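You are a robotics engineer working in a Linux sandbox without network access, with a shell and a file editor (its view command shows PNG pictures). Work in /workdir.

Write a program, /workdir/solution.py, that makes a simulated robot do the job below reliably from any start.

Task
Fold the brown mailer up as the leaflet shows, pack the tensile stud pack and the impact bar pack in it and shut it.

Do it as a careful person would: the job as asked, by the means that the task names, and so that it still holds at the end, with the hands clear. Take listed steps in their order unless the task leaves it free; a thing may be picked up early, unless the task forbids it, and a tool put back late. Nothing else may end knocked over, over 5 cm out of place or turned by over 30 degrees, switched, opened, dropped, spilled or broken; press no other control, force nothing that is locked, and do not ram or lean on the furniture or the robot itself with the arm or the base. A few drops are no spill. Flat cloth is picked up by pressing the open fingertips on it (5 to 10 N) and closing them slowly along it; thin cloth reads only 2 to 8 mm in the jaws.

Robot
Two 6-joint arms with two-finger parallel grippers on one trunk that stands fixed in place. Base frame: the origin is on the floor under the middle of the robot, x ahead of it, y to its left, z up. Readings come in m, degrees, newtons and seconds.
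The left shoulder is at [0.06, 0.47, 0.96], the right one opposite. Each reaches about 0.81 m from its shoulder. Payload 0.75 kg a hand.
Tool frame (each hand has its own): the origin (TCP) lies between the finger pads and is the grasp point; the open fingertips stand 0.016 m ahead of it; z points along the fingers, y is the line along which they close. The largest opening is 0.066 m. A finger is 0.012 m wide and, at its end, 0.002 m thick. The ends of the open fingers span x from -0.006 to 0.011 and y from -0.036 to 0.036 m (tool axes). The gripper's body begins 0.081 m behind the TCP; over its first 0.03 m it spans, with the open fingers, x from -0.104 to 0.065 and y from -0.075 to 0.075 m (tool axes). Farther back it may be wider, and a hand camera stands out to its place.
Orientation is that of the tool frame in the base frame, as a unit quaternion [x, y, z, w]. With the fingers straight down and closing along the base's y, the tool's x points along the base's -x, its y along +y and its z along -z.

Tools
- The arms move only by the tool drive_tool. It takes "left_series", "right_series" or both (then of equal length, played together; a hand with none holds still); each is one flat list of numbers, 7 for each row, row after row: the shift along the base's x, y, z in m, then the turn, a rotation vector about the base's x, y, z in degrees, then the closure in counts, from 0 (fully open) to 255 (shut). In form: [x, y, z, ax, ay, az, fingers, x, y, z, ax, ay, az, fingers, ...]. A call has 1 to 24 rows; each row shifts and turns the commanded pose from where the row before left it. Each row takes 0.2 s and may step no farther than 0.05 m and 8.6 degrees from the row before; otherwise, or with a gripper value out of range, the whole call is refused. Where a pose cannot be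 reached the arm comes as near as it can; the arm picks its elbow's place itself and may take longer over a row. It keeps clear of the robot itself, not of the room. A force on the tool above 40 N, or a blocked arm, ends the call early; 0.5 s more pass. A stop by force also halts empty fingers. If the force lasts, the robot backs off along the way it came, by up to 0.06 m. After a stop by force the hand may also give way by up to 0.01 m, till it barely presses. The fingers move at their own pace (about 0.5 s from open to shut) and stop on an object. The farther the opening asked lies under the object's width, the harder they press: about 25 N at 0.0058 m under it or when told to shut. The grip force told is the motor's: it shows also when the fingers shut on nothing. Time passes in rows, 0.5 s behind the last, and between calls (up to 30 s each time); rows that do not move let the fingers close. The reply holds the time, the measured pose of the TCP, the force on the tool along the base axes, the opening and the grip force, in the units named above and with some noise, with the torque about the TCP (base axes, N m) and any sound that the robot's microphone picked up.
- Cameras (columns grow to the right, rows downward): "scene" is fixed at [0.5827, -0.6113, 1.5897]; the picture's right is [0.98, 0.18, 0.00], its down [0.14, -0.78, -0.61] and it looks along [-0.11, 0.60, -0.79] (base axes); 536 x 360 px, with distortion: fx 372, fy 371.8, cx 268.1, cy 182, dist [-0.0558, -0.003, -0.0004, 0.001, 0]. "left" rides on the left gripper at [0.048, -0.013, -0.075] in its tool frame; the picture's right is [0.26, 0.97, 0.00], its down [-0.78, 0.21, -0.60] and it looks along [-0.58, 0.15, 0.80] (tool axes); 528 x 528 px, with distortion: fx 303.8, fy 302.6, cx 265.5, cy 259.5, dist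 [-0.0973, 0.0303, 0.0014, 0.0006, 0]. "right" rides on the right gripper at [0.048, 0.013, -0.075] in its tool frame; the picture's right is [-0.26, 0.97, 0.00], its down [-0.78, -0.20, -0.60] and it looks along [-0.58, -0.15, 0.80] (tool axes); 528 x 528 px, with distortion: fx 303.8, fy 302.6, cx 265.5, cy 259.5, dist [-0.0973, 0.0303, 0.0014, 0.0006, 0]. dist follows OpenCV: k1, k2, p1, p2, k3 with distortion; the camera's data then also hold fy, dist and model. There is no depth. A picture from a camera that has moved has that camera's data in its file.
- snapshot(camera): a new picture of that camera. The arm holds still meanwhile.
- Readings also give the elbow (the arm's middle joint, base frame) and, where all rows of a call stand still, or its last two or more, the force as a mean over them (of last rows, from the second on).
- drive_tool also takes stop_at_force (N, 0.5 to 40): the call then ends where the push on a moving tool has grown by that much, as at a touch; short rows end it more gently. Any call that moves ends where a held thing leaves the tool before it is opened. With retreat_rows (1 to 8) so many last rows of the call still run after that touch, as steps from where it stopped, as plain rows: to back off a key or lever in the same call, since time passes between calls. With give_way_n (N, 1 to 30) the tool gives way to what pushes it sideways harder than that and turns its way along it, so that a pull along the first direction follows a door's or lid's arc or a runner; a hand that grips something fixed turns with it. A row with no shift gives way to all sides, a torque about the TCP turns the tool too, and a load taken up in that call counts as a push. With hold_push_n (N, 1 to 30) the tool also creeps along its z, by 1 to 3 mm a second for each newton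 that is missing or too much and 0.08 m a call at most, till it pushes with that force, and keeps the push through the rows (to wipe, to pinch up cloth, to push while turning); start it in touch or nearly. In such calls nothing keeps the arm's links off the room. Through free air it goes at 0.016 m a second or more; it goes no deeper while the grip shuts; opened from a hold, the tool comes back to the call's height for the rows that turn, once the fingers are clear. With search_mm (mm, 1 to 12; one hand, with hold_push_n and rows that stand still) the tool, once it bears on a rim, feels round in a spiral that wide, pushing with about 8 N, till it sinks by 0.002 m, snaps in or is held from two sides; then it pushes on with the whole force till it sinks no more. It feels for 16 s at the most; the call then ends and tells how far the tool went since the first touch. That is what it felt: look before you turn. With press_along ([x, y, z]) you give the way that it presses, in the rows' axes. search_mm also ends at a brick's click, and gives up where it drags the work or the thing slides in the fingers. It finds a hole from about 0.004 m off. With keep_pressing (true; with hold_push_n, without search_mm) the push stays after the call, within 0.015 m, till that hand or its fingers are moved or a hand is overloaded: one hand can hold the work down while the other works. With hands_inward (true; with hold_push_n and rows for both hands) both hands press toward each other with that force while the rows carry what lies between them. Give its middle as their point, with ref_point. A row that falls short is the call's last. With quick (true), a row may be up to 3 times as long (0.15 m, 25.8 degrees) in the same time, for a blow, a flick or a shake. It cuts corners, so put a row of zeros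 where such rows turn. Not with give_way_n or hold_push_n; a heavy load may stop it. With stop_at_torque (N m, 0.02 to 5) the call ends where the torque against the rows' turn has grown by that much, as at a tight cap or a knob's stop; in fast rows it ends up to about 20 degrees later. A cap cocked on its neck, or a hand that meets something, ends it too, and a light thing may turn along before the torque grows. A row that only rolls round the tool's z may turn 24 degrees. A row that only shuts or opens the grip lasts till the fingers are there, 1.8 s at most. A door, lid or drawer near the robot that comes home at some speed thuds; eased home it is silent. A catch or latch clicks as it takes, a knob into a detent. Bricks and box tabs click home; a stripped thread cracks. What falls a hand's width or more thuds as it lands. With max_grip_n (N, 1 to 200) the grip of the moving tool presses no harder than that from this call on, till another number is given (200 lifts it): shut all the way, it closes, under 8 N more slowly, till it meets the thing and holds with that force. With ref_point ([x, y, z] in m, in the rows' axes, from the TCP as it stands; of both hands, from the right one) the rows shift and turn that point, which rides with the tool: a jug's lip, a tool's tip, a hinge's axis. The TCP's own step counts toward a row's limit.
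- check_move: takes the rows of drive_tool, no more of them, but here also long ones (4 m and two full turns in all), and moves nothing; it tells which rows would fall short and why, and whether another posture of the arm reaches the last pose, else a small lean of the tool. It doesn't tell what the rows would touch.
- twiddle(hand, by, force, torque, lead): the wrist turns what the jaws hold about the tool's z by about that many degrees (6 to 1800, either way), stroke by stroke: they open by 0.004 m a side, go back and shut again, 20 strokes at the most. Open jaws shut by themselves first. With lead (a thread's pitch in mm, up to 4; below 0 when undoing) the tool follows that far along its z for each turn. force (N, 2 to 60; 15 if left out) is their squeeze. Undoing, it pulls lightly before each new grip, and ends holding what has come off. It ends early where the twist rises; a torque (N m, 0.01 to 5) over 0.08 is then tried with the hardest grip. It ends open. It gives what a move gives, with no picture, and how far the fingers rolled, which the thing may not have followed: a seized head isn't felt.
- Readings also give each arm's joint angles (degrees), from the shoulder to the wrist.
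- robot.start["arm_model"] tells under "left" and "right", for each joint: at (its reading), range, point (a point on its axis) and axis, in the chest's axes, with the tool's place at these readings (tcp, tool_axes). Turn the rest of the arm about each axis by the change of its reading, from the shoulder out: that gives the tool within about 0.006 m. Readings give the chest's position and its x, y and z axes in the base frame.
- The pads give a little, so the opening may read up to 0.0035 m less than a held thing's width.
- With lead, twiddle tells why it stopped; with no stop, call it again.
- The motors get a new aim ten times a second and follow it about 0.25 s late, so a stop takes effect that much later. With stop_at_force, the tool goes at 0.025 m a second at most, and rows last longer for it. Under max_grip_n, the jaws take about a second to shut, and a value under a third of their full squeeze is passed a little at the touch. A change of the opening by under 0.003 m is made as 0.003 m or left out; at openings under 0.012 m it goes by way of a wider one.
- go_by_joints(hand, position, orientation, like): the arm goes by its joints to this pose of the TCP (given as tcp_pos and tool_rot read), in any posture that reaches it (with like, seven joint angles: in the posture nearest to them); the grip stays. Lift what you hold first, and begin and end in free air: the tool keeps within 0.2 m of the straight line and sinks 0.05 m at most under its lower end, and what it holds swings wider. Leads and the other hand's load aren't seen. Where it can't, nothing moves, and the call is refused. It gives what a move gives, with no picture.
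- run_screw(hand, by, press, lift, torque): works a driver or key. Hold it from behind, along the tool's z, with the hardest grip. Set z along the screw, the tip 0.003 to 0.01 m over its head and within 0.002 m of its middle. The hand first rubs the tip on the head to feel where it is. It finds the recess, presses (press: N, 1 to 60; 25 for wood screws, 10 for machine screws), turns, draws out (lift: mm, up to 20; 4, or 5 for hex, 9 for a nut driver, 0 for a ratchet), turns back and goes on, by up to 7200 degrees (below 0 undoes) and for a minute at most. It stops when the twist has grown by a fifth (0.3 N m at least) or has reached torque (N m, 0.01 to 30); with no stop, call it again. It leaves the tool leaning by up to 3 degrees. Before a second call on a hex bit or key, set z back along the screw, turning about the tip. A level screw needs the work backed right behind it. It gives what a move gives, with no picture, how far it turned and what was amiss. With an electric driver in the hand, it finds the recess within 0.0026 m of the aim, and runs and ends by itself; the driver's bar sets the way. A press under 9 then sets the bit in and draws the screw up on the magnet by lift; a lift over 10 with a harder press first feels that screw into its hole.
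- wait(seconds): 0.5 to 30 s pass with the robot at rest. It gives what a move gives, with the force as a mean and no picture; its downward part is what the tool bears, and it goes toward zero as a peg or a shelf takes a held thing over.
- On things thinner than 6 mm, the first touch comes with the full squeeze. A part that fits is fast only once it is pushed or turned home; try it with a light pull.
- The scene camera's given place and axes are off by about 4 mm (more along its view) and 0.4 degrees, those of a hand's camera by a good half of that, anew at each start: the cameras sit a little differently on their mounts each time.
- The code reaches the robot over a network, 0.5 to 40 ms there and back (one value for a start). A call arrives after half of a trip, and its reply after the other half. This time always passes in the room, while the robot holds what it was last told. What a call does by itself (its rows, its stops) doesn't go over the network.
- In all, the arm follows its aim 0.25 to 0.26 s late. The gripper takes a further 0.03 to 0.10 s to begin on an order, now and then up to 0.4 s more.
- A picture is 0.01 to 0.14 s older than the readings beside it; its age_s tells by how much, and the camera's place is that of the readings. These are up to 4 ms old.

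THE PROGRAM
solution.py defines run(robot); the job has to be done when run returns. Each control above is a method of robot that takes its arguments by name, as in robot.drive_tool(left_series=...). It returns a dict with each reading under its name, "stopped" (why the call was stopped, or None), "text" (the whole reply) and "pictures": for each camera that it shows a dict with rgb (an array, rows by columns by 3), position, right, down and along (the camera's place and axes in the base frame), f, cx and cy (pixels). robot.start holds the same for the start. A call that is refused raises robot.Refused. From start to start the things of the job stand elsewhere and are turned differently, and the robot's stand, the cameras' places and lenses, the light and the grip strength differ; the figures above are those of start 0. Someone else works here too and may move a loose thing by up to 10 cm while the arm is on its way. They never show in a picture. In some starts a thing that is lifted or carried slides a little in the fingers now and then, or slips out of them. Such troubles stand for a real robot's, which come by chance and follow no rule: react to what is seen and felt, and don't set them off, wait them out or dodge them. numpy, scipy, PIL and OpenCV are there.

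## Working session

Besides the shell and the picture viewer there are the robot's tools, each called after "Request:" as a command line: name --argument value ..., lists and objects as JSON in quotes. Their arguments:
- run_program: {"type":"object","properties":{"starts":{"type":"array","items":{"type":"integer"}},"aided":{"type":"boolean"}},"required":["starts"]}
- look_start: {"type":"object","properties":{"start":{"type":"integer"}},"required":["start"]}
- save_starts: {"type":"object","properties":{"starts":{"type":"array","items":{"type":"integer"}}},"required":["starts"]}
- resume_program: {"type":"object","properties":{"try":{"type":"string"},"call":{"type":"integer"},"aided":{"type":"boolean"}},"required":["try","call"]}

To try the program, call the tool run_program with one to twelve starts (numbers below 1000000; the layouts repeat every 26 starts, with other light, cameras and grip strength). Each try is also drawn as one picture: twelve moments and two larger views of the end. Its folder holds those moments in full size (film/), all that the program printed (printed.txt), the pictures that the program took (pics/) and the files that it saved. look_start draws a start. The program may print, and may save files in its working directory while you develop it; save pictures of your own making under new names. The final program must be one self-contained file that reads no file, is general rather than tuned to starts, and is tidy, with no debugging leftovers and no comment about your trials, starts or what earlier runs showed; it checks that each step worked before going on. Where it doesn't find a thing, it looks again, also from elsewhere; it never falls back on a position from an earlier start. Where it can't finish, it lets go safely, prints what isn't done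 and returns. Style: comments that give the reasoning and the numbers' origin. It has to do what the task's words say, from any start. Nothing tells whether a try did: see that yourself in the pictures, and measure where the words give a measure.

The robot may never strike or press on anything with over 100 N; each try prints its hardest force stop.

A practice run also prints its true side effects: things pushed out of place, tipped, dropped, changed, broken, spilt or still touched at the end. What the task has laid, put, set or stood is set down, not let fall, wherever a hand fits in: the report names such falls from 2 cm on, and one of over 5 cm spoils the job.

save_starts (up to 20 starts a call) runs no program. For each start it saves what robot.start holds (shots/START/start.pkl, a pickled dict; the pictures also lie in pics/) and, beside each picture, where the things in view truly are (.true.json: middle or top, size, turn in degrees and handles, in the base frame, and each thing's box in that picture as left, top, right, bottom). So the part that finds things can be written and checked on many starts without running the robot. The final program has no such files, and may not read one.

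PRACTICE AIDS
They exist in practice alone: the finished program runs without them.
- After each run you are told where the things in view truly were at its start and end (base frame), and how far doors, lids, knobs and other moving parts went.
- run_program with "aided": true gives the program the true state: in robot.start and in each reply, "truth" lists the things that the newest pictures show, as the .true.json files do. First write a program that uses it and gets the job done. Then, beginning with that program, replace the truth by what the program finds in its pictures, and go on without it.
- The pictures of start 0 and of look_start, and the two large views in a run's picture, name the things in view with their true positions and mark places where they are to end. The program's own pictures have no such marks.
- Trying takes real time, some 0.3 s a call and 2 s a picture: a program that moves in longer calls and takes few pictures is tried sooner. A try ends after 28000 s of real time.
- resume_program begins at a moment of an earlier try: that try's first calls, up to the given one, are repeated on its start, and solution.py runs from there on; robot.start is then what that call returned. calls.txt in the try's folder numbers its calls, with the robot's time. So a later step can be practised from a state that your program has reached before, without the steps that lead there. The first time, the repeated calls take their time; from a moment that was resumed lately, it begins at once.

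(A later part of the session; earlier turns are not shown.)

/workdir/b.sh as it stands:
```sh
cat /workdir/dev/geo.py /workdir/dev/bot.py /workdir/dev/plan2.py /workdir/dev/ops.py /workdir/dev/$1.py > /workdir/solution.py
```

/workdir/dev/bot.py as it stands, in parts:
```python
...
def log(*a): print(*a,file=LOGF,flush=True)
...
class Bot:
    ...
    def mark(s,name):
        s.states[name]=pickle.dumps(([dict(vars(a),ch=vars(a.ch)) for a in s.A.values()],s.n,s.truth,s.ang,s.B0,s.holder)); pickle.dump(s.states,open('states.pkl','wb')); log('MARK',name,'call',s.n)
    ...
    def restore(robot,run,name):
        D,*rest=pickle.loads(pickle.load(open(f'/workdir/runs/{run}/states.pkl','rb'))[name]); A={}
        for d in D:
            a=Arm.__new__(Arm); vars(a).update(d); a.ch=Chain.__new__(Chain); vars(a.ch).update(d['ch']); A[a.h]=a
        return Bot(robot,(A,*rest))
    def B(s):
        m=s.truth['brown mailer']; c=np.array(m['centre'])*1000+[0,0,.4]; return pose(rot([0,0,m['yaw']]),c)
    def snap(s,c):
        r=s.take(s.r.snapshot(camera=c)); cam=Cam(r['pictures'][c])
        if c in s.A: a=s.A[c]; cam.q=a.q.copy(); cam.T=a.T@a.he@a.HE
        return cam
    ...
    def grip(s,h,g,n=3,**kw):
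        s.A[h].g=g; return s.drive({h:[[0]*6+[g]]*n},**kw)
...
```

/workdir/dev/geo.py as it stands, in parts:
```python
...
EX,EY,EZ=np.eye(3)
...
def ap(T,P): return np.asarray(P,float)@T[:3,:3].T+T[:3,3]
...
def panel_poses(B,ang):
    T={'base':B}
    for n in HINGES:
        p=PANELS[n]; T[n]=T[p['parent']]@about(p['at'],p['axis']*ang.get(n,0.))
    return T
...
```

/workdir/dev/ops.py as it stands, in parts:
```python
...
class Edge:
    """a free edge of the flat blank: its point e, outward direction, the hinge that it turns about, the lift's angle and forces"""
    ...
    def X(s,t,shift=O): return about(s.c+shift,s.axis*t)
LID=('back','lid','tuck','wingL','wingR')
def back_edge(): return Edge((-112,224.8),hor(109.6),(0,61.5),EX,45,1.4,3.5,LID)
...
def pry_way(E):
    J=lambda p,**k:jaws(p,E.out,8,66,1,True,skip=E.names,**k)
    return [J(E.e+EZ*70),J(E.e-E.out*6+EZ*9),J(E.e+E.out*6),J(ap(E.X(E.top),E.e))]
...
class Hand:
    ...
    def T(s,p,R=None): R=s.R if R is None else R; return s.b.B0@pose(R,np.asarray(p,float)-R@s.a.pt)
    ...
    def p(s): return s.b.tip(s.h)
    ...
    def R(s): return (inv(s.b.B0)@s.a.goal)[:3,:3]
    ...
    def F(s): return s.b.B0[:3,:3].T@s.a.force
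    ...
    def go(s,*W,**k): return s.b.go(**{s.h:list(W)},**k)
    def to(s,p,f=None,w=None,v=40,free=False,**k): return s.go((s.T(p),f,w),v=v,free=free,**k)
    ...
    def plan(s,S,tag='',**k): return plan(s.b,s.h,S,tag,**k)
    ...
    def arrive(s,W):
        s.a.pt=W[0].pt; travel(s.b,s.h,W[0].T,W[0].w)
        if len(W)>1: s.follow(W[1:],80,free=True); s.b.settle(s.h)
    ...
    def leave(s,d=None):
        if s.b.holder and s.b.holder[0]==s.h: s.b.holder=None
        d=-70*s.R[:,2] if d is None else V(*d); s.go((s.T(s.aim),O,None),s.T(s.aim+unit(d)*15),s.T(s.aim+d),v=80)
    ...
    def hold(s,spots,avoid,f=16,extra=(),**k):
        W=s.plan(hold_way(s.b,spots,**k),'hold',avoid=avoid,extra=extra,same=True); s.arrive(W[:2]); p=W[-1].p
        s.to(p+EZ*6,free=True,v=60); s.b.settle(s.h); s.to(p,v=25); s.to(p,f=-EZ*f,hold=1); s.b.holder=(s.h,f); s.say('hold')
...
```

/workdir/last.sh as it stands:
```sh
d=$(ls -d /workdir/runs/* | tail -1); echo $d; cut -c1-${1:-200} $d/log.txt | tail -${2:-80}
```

Request:
resume_program --try "018_start4" --call 23 --aided true

```text
start 4: the program ran to its end; ended at 142 s after 41 calls; force stops 0; side effects: none; picture: runs/048_start4/film.png
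truly, at the start (base frame, m): brown mailer middle [0.371, 0.027, 0.741], turned -53.0 degrees; tensile stud pack middle [0.647, -0.148, 0.756], turned -17.0 degrees; brown mailer inside top [0.375, 0.029, 0.743], turned -53.0 degrees; impact bar pack middle [0.62, -0.24, 0.756], turned -17.0 degrees; brown mailer left outer wall middle [0.294, 0.129, 0.741], turned to 0.0 degrees (shut 90.0, open 0.0); brown mailer left wall top middle [0.274, 0.155, 0.741], turned to 0.0 degrees (shut 90.0, open 0.0); brown mailer left front ear middle [0.226, 0.07, 0.741], turned to -0.0 degrees (shut 90.0, open 0.0); brown mailer left inner wall middle [0.255, 0.181, 0.741], turned to 0.0 degrees (shut 90.0, open 0.0); brown mailer left back ear middle [0.369, 0.179, 0.741], turned to 0.0 degrees (shut 90.0, open 0.0); brown mailer front wall middle [0.299, -0.028, 0.741], turned to 0.0 degrees (shut 90.0, open 0.0); brown mailer back wall middle [0.444, 0.082, 0.741], turned to -0.0 degrees (shut 90.0, open 0.0); brown mailer left lid wing middle [0.451, 0.223, 0.741], turned to 0.0 degrees (shut 90.0, open 0.0); brown mailer lid middle [0.515, 0.136, 0.741], turned to -0.0 degrees (shut 90.0, open 0.0); brown mailer right outer wall middle [0.449, -0.075, 0.741], turned to 0.0 degrees (shut 90.0, open 0.0); brown mailer right front ear middle [0.374, -0.125, 0.741], turned to -0.0 degrees (shut 90.0, open 0.0); brown mailer right back ear middle [0.517, -0.016, 0.741], turned to 0.0 degrees (shut 90.0, open 0.0)
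truly, at the end (base frame, m): brown mailer middle [0.371, 0.026, 0.742], turned -53.0 degrees; tensile stud pack middle [0.647, -0.148, 0.756], turned -17.0 degrees; brown mailer inside top [0.374, 0.028, 0.743], turned -53.0 degrees; impact bar pack middle [0.62, -0.24, 0.756], turned -17.0 degrees; brown mailer left back ear middle [0.368, 0.177, 0.742], turned to -0.0 degrees (shut 90.0, open 0.0); brown mailer left lid wing middle [0.449, 0.222, 0.742], turned to 1.3 degrees (shut 90.0, open 0.0); brown mailer left inner wall middle [0.254, 0.179, 0.742], turned to -0.0 degrees (shut 90.0, open 0.0); brown mailer left wall top middle [0.273, 0.153, 0.742], turned to -0.0 degrees (shut 90.0, open 0.0); brown mailer left outer wall middle [0.293, 0.127, 0.742], turned to 0.1 degrees (shut 90.0, open 0.0); brown mailer right front ear middle [0.373, -0.126, 0.742], turned to 0.0 degrees (shut 90.0, open 0.0); brown mailer right inner wall middle [0.488, -0.128, 0.742], turned to -0.0 degrees (shut 90.0, open 0.0); brown mailer right wall top middle [0.468, -0.102, 0.742], turned to -0.0 degrees (shut 90.0, open 0.0); brown mailer lid middle [0.514, 0.135, 0.742], turned to -0.1 degrees (shut 90.0, open 0.0); brown mailer back wall middle [0.443, 0.081, 0.742], turned to 0.0 degrees (shut 90.0, open 0.0); brown mailer right outer wall middle [0.448, -0.076, 0.742], turned to 0.0 degrees (shut 90.0, open 0.0); brown mailer left front ear middle [0.225, 0.068, 0.742], turned to 0.0 degrees (shut 90.0, open 0.0)
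truly, parts that move: brown mailer left outer wall turns from 90 (shut) to 0 (open) degrees: 0 at the start, 0 to 0.1 on the way, 0.1 at the end; brown mailer left wall top turns from 90 (shut) to 0 (open) degrees: 0 at the start, 0 to 0 on the way, -0 at the end; brown mailer left front ear turns from 90 (shut) to 0 (open) degrees: -0 at the start, -0 to -0 on the way, 0 at the end; brown mailer left inner wall turns from 90 (shut) to 0 (open) degrees: 0 at the start, 0 to 0 on the way, -0 at the end; brown mailer left back ear turns from 90 (shut) to 0 (open) degrees: 0 at the start, 0 to 0 on the way, -0 at the end; brown mailer front wall turns from 90 (shut) to 0 (open) degrees: 0 at the start, 0 to 0.6 on the way, 0.6 at the end; brown mailer back wall turns from 90 (shut) to 0 (open) degrees: -0 at the start, -0 to 0.2 on the way, 0 at the end; brown mailer left lid wing turns from 90 (shut) to 0 (open) degrees: 0 at the start, 0 to 1.3 on the way, 1.3 at the end
```

```bash
cd /workdir && sh last.sh 190 100 | sed 's/tip.*err/err/'
```

```text
/workdir/runs/048_start4
plan pry left 0 {}
plan back left 17 {'body': 8}
plan hold right 1 {}
31 hold w=0 r err [-1.1  0.4  1. ] P [  1.1  -2.  -19.3] box [ 0.  0. -0.] -53.0 0
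34 top w=66 l err [-1.1 -0.8  1.5] P [-0.   0.1 -2.5] box [ 0.  0. -0.] -53.0 0 back=-0.0 lid=-0.0 bearL=0.0
38 push w=66 l err [-0.3 -0.1  0.5] P [-0.1 -4.1  1.2] box [ 0.  0. -0.] -53.0 0 back=0.2 lid=-0.0 bearL=0.0
39 pry w=66 l err [  2.8 -10.   -1.2] P [-0.7 -0.4  0.8] box [ 0.  0. -0.] -53.0 0 back=-0.0 lid=0.2 bearL=0.0
42 pried w=66 l err [0.6 0.2 0.5] P [-1.2 -0.5  0.6] box [ 0.  0. -0.] -53.0 0 back=-0.0 lid=0.2 bearL=0.0
plan back left 26 {'things': 5, 'body': 9}
46 lift w=0 l err [ 1.6 -5.   1.5] P [-0.6  0.2  1. ] box [ 1. -1. -0.] -53.0 0 back=0.0 lid=-0.1 bearL=-0.0
47 up w=0 l err [ 1.8 -5.3  1.6] P [0.2 0.7 0.6] box [ 1. -1. -0.] -53.0 0 back=0.0 lid=-0.1 bearL=-0.0
49 fold0 w=0 l err [ -0.1 -17.8   0.7] P [-0.5  0.4  0.6] box [ 1. -1. -0.] -53.0 0 back=0.0 lid=-0.1 bearL=-0.0
50 fold1 w=0 l err [-0.8 -1.7 -1. ] P [-1.   0.4  0.9] box [ 1. -1. -0.] -53.0 0 back=0.0 lid=-0.1 bearL=-0.0
51 fold2 w=0 l err [-0.4  1.6 -0.4] P [-0.1  0.5 -0.7] box [ 1. -1. -0.] -53.0 0 back=0.0 lid=-0.1 bearL=-0.0
53 139 w=0 l err [-5.3 -4.  -9.3] P [ 0.1  0.7 -0.5] box [ 1. -1. -0.] -53.0 0 back=0.0 lid=-0.1 bearL=-0.0
58 144 w=0 l err [ -5.7  -2.7 -10.8] P [-1.7  0.5  0.9] box [ 1. -1.  1.] -53.0 0 back=0.0 lid=-0.1 bearL=-0.0
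60 held w=0 l err [ -8.1  -4.2 -13.8] P [-1.4  1.   2.1] box [ 1. -1.  1.] -53.0 0 back=0.0 lid=-0.1 bearL=-0.0
63 end w=0 l err [0.  0.4 0.9] P [-0.7 -0.4 -0.3] box [ 1. -1.  1.] -53.0 0 back=0.0 lid=-0.1 bearL=-0.0
MARK back call 63
STOPPED
```

```bash
cd /workdir && grep -h "top\|push\|pry " runs/047_start4/log.txt runs/048_start4/log.txt | cut -c1-150; ls runs/048_start4/film; cut -c1-130 runs/041_start30/log.txt | head -40
```

```text
plan pry left 0 {}
33 top w=66 l tip [-110.6  218.9    2.8] err [-0.6 -0.3  1.4] P [-0.9 -0.4 -1.4] box [0. 0. 1.] -53.0 0 back=-0.0 lid=-0.0 bearL=0.0
37 push w=66 l tip [-112.5  224.4    0.3] err [ 0.1 -0.1 -0. ] P [ 2.9 -7.7 -0.9] box [0. 0. 1.] -53.0 0 back=0.0 lid=-0.0 bearL=0.0
38 pry w=66 l tip [-107.6  157.2  112.8] err [  5.  -19.4  -3. ] P [ 0.4  0.2 -0.3] box [0. 0. 1.] -52.0 0 back=-1.4 lid=7.3 bearL=-0.1
plan pry left 0 {}
34 top w=66 l tip [-111.1  218.4    2.9] err [-1.1 -0.8  1.5] P [-0.   0.1 -2.5] box [ 0.  0. -0.] -53.0 0 back=-0.0 lid=-0.0 bearL=0.0
38 push w=66 l tip [-112.1  224.9    0.9] err [-0.3 -0.1  0.5] P [-0.1 -4.1  1.2] box [ 0.  0. -0.] -53.0 0 back=0.2 lid=-0.0 bearL=0.0
39 pry w=66 l tip [-109.4  167.1  115.2] err [  2.8 -10.   -1.2] P [-0.7 -0.4  0.8] box [ 0.  0. -0.] -53.0 0 back=-0.0 lid=0.2 bearL=0.0
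00_43s.png
01_50s.png
02_55s.png
03_67s.png
04_72s.png
05_80s.png
06_88s.png
07_97s.png
08_104s.png
09_133s.png
10_133s.png
11_142s.png
choose hold left (140, 30, 1) {}
30 hold w=0 l tip [22.9 21.4  1.7] err [ 0.9 -0.6  0.3] P [ -0.5   0.4 -18.9] box [ 0.  0. -0.] -53.0 0
MARK held call 30
try 8 12 8
36 down w=66 r tip [  39.  -125.5   -2.5] err [ 1.  -1.1  0.2] P [-0.8  1.4 -4.2] box [ 0.  0. -0.] -53.0 0 front=-0.0
40 push2 w=66 r tip [  39.2 -121.1   -2.7] err [ 0.2 -0.1 -0. ] P [ 0.9  9.5 -3.2] box [ 0.  0. -0.] -53.0 0 front=-0.0
41 step read [-3.4 -5.1 -7.7] w=66 r tip [  39.2 -121.2   -2.3] err [-0.  -0.2 -2.7] P [1.9 7.5 8.6] box [ 0.  0. -0.] -53.0 0 fro
42 step read [-3.7 -6.5 -9.2] w=66 r tip [  39.  -121.3    0.5] err [-0.2 -0.5 -3. ] P [2.  7.5 8.6] box [ 0.  0. -0.] -53.0 0 fro
43 step read [  0.2 -14.   -9.4] w=66 r tip [  39.5 -121.1    3.5] err [ 0.2 -0.7 -3. ] P [ 0.1 11.6  2.8] box [ 0.  0. -0.] -53.0
44 step read [-2.2 -9.7  5.6] w=66 r tip [  39.8 -120.4    0.3] err [ 0.6  0.4 -3.2] P [2.1 7.  8.5] box [ 1.  1. -0.] -53.0 0 fro
45 step read [-1.7 -7.5  4.8] w=66 r tip [  39.8 -120.2   -2.3] err [ 0.6  0.8 -2.7] P [2.1 6.6 8.5] box [ 1.  1. -0.] -53.0 0 fro
try 8 12 1.5
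53 down w=66 r tip [  37.1 -124.9   -2.4] err [-0.9 -0.5  0.3] P [-0.1  1.1 -2.3] box [ 1.  1. -0.] -53.0 0 front=0.0
57 push2 w=66 r tip [  38.3 -120.2   -2.2] err [0.1 0.1 0.2] P [ 0.9 10.4  5.2] box [ 1.  1. -0.] -52.0 0 front=0.0
58 up w=66 r tip [  38.1 -101.5   41.1] err [-0.1 -3.1 -2.4] P [0.2 8.6 0.2] box [ 1.  1. -0.] -52.0 0 front=47.5
```

```bash
cd /workdir && cat > dev/e32.py <<'E'
def main(robot):
    b=Bot.restore(robot,'018_start4','cal'); b.B0=b.B(); s,R=Hand(b,'left'),Hand(b,'right'); b.things={}
    R.hold([(-20,-40)],(),20); b.mark('held')
    for name,E in(('wing',back_edge()),('tuck',Edge((-45,292.6),EY,(0,61.5),EX,30,1.0,4,LID))):
        W=s.plan(pry_way(E),'pry',same=True); s.arrive(W[:2]); b.snap('scene'); out=E.out; e0=E.e.copy(); s.to(e0-out*6+EZ*2.8,f=(0,0,-2),v=20,hold=1); zt=s.p[2]; e0[2]=zt-2.8
        s.go((s.T(e0-out*6+EZ*7),O,None),v=30,free=False)
        for ft,fz,v in((3.5,1,45),(3.5,4,45),(3.5,4,100),(6,4,45),(6,4,100),(2,4,70)):
            s.to(e0+out*5+EZ*7,f=O); s.to(e0+out*5,f=(0,0,-fz),v=15,hold=1); zd=s.p[2]
            s.to(e0-out*1.5,f=-out*ft-EZ*fz,v=15,hold=1); e=s.p; F=s.F; X=lambda t:E.X(t,e-E.e); top=12
            s.go(*[(s.T(ap(X(t),e)),X(t)[:3,:3]@(-out*ft+EZ*E.fn*min(1,t/18)),None) for t in(4,8,12)],v=v,free=False); o=[]
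            for k in range(4):
                P=ap(panel_poses(I4,b.ang)['wingL' if name=='wing' else 'tuck'],E.e); o.append(f'{P[2]-s.p[2]:.1f}'); b.grip('left',0,3)
            log(name,ft,fz,v,'top',zt.round(1),'down',zd.round(1),'push',(e-E.e).round(1),F.round(1),'edge-tip',o,[b.ang[n] for n in('back','lid','tuck','wingL')],s.F.round(1))
            s.to(s.p+out*12,f=O); 
        s.leave((0,0,70))
E
sh b.sh e32
```

```text
(no output)
```

Request:
resume_program --try "018_start4" --call 23 --aided true

```text
start 4: the program ran to its end; ended at 206 s after 130 calls; force stops 0; side effects: sp mailer is still touched; picture: runs/049_start4/film.png
truly, at the start (base frame, m): brown mailer middle [0.371, 0.027, 0.741], turned -53.0 degrees; tensile stud pack middle [0.647, -0.148, 0.756], turned -17.0 degrees; brown mailer inside top [0.375, 0.029, 0.743], turned -53.0 degrees; impact bar pack middle [0.62, -0.24, 0.756], turned -17.0 degrees; brown mailer left outer wall middle [0.294, 0.129, 0.741], turned to 0.0 degrees (shut 90.0, open 0.0); brown mailer left wall top middle [0.274, 0.155, 0.741], turned to 0.0 degrees (shut 90.0, open 0.0); brown mailer left front ear middle [0.226, 0.07, 0.741], turned to -0.0 degrees (shut 90.0, open 0.0); brown mailer left inner wall middle [0.255, 0.181, 0.741], turned to 0.0 degrees (shut 90.0, open 0.0); brown mailer left back ear middle [0.369, 0.179, 0.741], turned to 0.0 degrees (shut 90.0, open 0.0); brown mailer front wall middle [0.299, -0.028, 0.741], turned to 0.0 degrees (shut 90.0, open 0.0); brown mailer back wall middle [0.444, 0.082, 0.741], turned to -0.0 degrees (shut 90.0, open 0.0); brown mailer left lid wing middle [0.451, 0.223, 0.741], turned to 0.0 degrees (shut 90.0, open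 0.0); brown mailer lid middle [0.515, 0.136, 0.741], turned to -0.0 degrees (shut 90.0, open 0.0); brown mailer right outer wall middle [0.449, -0.075, 0.741], turned to 0.0 degrees (shut 90.0, open 0.0); brown mailer right front ear middle [0.374, -0.125, 0.741], turned to -0.0 degrees (shut 90.0, open 0.0); brown mailer right back ear middle [0.517, -0.016, 0.741], turned to 0.0 degrees (shut 90.0, open 0.0)
truly, at the end (base frame, m): brown mailer middle [0.371, 0.028, 0.741], turned -52.0 degrees; tensile stud pack middle [0.647, -0.148, 0.756], turned -17.0 degrees; brown mailer inside top [0.374, 0.031, 0.743], turned -52.0 degrees; impact bar pack middle [0.62, -0.24, 0.756], turned -17.0 degrees; brown mailer front wall middle [0.299, -0.028, 0.742], turned to 0.1 degrees (shut 90.0, open 0.0); brown mailer left front ear middle [0.225, 0.069, 0.742], turned to 0.0 degrees (shut 90.0, open 0.0); brown mailer left outer wall middle [0.292, 0.129, 0.742], turned to 0.0 degrees (shut 90.0, open 0.0); brown mailer back wall middle [0.442, 0.085, 0.742], turned to 0.0 degrees (shut 90.0, open 0.0); brown mailer tuck flap middle [0.58, 0.193, 0.742], turned to 1.1 degrees (shut 90.0, open 0.0); brown mailer right front ear middle [0.376, -0.123, 0.742], turned to 0.0 degrees (shut 90.0, open 0.0); brown mailer right outer wall middle [0.45, -0.072, 0.742], turned to 0.0 degrees (shut 90.0, open 0.0); brown mailer left wall top middle [0.271, 0.155, 0.742], turned to -0.0 degrees (shut 90.0, open 0.0); brown mailer lid middle [0.513, 0.14, 0.742], turned to -0.0 degrees (shut 90.0, open 0.0); mailer leaflet middle [0.669, 0.338, 0.873], turned -60.0 degrees; brown mailer left back ear middle [0.366, 0.18, 0.742], turned to 0.0 degrees (shut 90.0, open 0.0); brown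 mailer right wall top middle [0.47, -0.098, 0.742], turned to -0.0 degrees (shut 90.0, open 0.0)
truly, parts that move: brown mailer left outer wall turns from 90 (shut) to 0 (open) degrees: 0 at the start, 0 to 0 on the way, 0 at the end; brown mailer left wall top turns from 90 (shut) to 0 (open) degrees: 0 at the start, 0 to 0 on the way, -0 at the end; brown mailer left front ear turns from 90 (shut) to 0 (open) degrees: -0 at the start, -0 to -0 on the way, 0 at the end; brown mailer left inner wall turns from 90 (shut) to 0 (open) degrees: 0 at the start, 0 to 0 on the way, 0 at the end; brown mailer left back ear turns from 90 (shut) to 0 (open) degrees: 0 at the start, 0 to 0 on the way, 0 at the end; brown mailer front wall turns from 90 (shut) to 0 (open) degrees: 0 at the start, 0 to 0.1 on the way, 0.1 at the end; brown mailer back wall turns from 90 (shut) to 0 (open) degrees: -0 at the start, -0 to 7.9 on the way, 0 at the end; brown mailer left lid wing turns from 90 (shut) to 0 (open) degrees: 0 at the start, 0 to 5 on the way, 0.9 at the end
```

```bash
cd /workdir && sh last.sh 200 100
```

```text
/workdir/runs/049_start4
plan hold right 0 {}
31 hold w=0 r tip [-20.5 -38.9   2. ] err [-0.5  1.1  0.6] P [  0.1  -0.3 -20.5] box [ 0.  0. -0.] -53.0 0
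MARK held call 31
plan pry left 0 {}
wing 3.5 1 45 top 2.8 down 0.5 push [0.8 0.7 1.7] [-0.2 -4.5  0.9] edge-tip ['-2.3', '-2.3', '-2.3', '-2.6'] [7.6, 6.3, 0.0, 2.4] [ 0.7 -3.8  0.6]
wing 3.5 4 45 top 2.8 down -0.1 push [-0.9  0.4  1.7] [ 1.7 -3.9 -3.3] edge-tip ['-1.2', '-1.4', '-1.4', '-1.4'] [7.9, 6.3, 0.2, 4.2] [ 2.5 -2.7 -1.2]
wing 3.5 4 100 top 2.8 down 0.1 push [0.1 0.8 1.6] [ 1.  -4.1 -2.9] edge-tip ['-1.5', '-1.4', '-1.4', '-1.4'] [7.7, 6.2, 0.3, 3.6] [-0.  -4.   1.9]
wing 6 4 45 top 2.8 down -0.2 push [-0.4 -0.2  1.6] [ 2.4 -6.1 -3.3] edge-tip ['-1.0', '-1.1', '-1.1', '-1.1'] [7.3, 6.7, 0.4, 5.0] [ 2.8 -5.5 -0.9]
wing 6 4 100 top 2.8 down 0.0 push [0.1 0.5 1.5] [ 1.2 -6.9 -1.9] edge-tip ['-1.5', '-1.5', '-1.3', '-1.4'] [7.4, 6.9, 0.4, 4.6] [ 2.2 -5.7 -0. ]
wing 2 4 70 top 2.8 down -0.1 push [-1.6  0.1  1.5] [ 1.2 -2.4 -3.4] edge-tip ['-2.3', '-2.8', '-2.8', '-2.7'] [7.9, 5.9, 0.6, 1.3] [ 0.6 -1.9  0.6]
plan pry left 0 {}
tuck 3.5 1 45 top 3.0 down 0.7 push [0.5 0.2 2.6] [-0.2 -4.  -2.3] edge-tip ['-2.6', '-2.6', '-2.4', '-2.3'] [6.7, 7.0, 1.5, 1.2] [ 1.7 -2.7 -2.9]
tuck 3.5 4 45 top 3.0 down 0.4 push [-0.2 -0.1  2.2] [-0.3 -4.1 -5. ] edge-tip ['-1.4', '-1.7', '-1.5', '-1.3'] [6.9, 7.1, 1.5, 1.1] [ 1.9 -2.6 -3. ]
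tuck 3.5 4 100 top 3.0 down 0.6 push [-0.3  0.3  2.1] [ 0.1 -4.  -5.7] edge-tip ['-1.5', '-1.2', '-1.4', '-1.3'] [6.9, 7.0, 1.4, 1.1] [ 1.6 -2.7 -2.2]
tuck 6 4 45 top 3.0 down 0.5 push [-0.2 -0.1  2.2] [ 0.2 -6.5 -7. ] edge-tip ['-1.8', '-1.6', '-1.4', '-1.5'] [6.3, 7.7, 1.7, 1.0] [ 1.1 -5.6 -4.1]
tuck 6 4 100 top 3.0 down 0.5 push [0.4 0.2 2.1] [-0.7 -6.9 -5.8] edge-tip ['-1.4', '-1.2', '-1.5', '-1.4'] [6.4, 7.5, 1.6, 1.0] [-0.4 -6.4 -3.1]
tuck 2 4 70 top 3.0 down 0.6 push [-0.4  3.4  2.3] [-0.1 -3.2 -5.9] edge-tip ['-48.6', '-48.7', '-48.9', '-49.1'] [0.0, -0.0, 1.1, 0.9] [-1.3 -0.8  1.6]
```

```bash
cd /workdir; ls; ls dev; wc -l dev/*.py
```

```text
b.sh
crop.sh
dev
last.sh
mont.py
pics
runs
shots
solution.py
start0
view
bot.py
cal1.py
cal2.py
col.py
dry.py
e1.py
e10.py
e11.py
e12.py
e13.py
e14.py
e15.py
e16.py
e17.py
e18.py
e19.py
e2.py
e20.py
e21.py
e22.py
e23.py
e24.py
e25.py
e26.py
e3.py
e30.py
e31.py
e32.py
e4.py
e5.py
e6.py
e7.py
e8.py
e9.py
geo.py
handview.py
id1.py
id2.py
id3.py
id4.py
id5.py
lib0.py
maps.py
maps2.py
off.py
ops.py
outline.py
plan.py
plan2.py
prim.py
util.py
   167 dev/bot.py
    22 dev/cal1.py
    38 dev/cal2.py
    21 dev/col.py
    56 dev/dry.py
    20 dev/e1.py
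    16 dev/e10.py
    23 dev/e11.py
    25 dev/e12.py
    25 dev/e13.py
    34 dev/e14.py
    26 dev/e15.py
    12 dev/e16.py
    15 dev/e17.py
    11 dev/e18.py
     5 dev/e19.py
    14 dev/e2.py
     3 dev/e20.py
    15 dev/e21.py
    14 dev/e22.py
     3 dev/e23.py
    13 dev/e24.py
     5 dev/e25.py
     7 dev/e26.py
    14 dev/e3.py
     6 dev/e30.py
     8 dev/e31.py
    15 dev/e32.py
    14 dev/e4.py
    11 dev/e5.py
    12 dev/e6.py
    17 dev/e7.py
    22 dev/e8.py
    30 dev/e9.py
   128 dev/geo.py
    13 dev/handview.py
    21 dev/id1.py
     9 dev/id2.py
    18 dev/id3.py
    23 dev/id4.py
    28 dev/id5.py
    42 dev/lib0.py
    14 dev/maps.py
    15 dev/maps2.py
    17 dev/off.py
   170 dev/ops.py
    63 dev/outline.py
    69 dev/plan.py
   119 dev/plan2.py
   135 dev/prim.py
    10 dev/util.py
  1633 total
```

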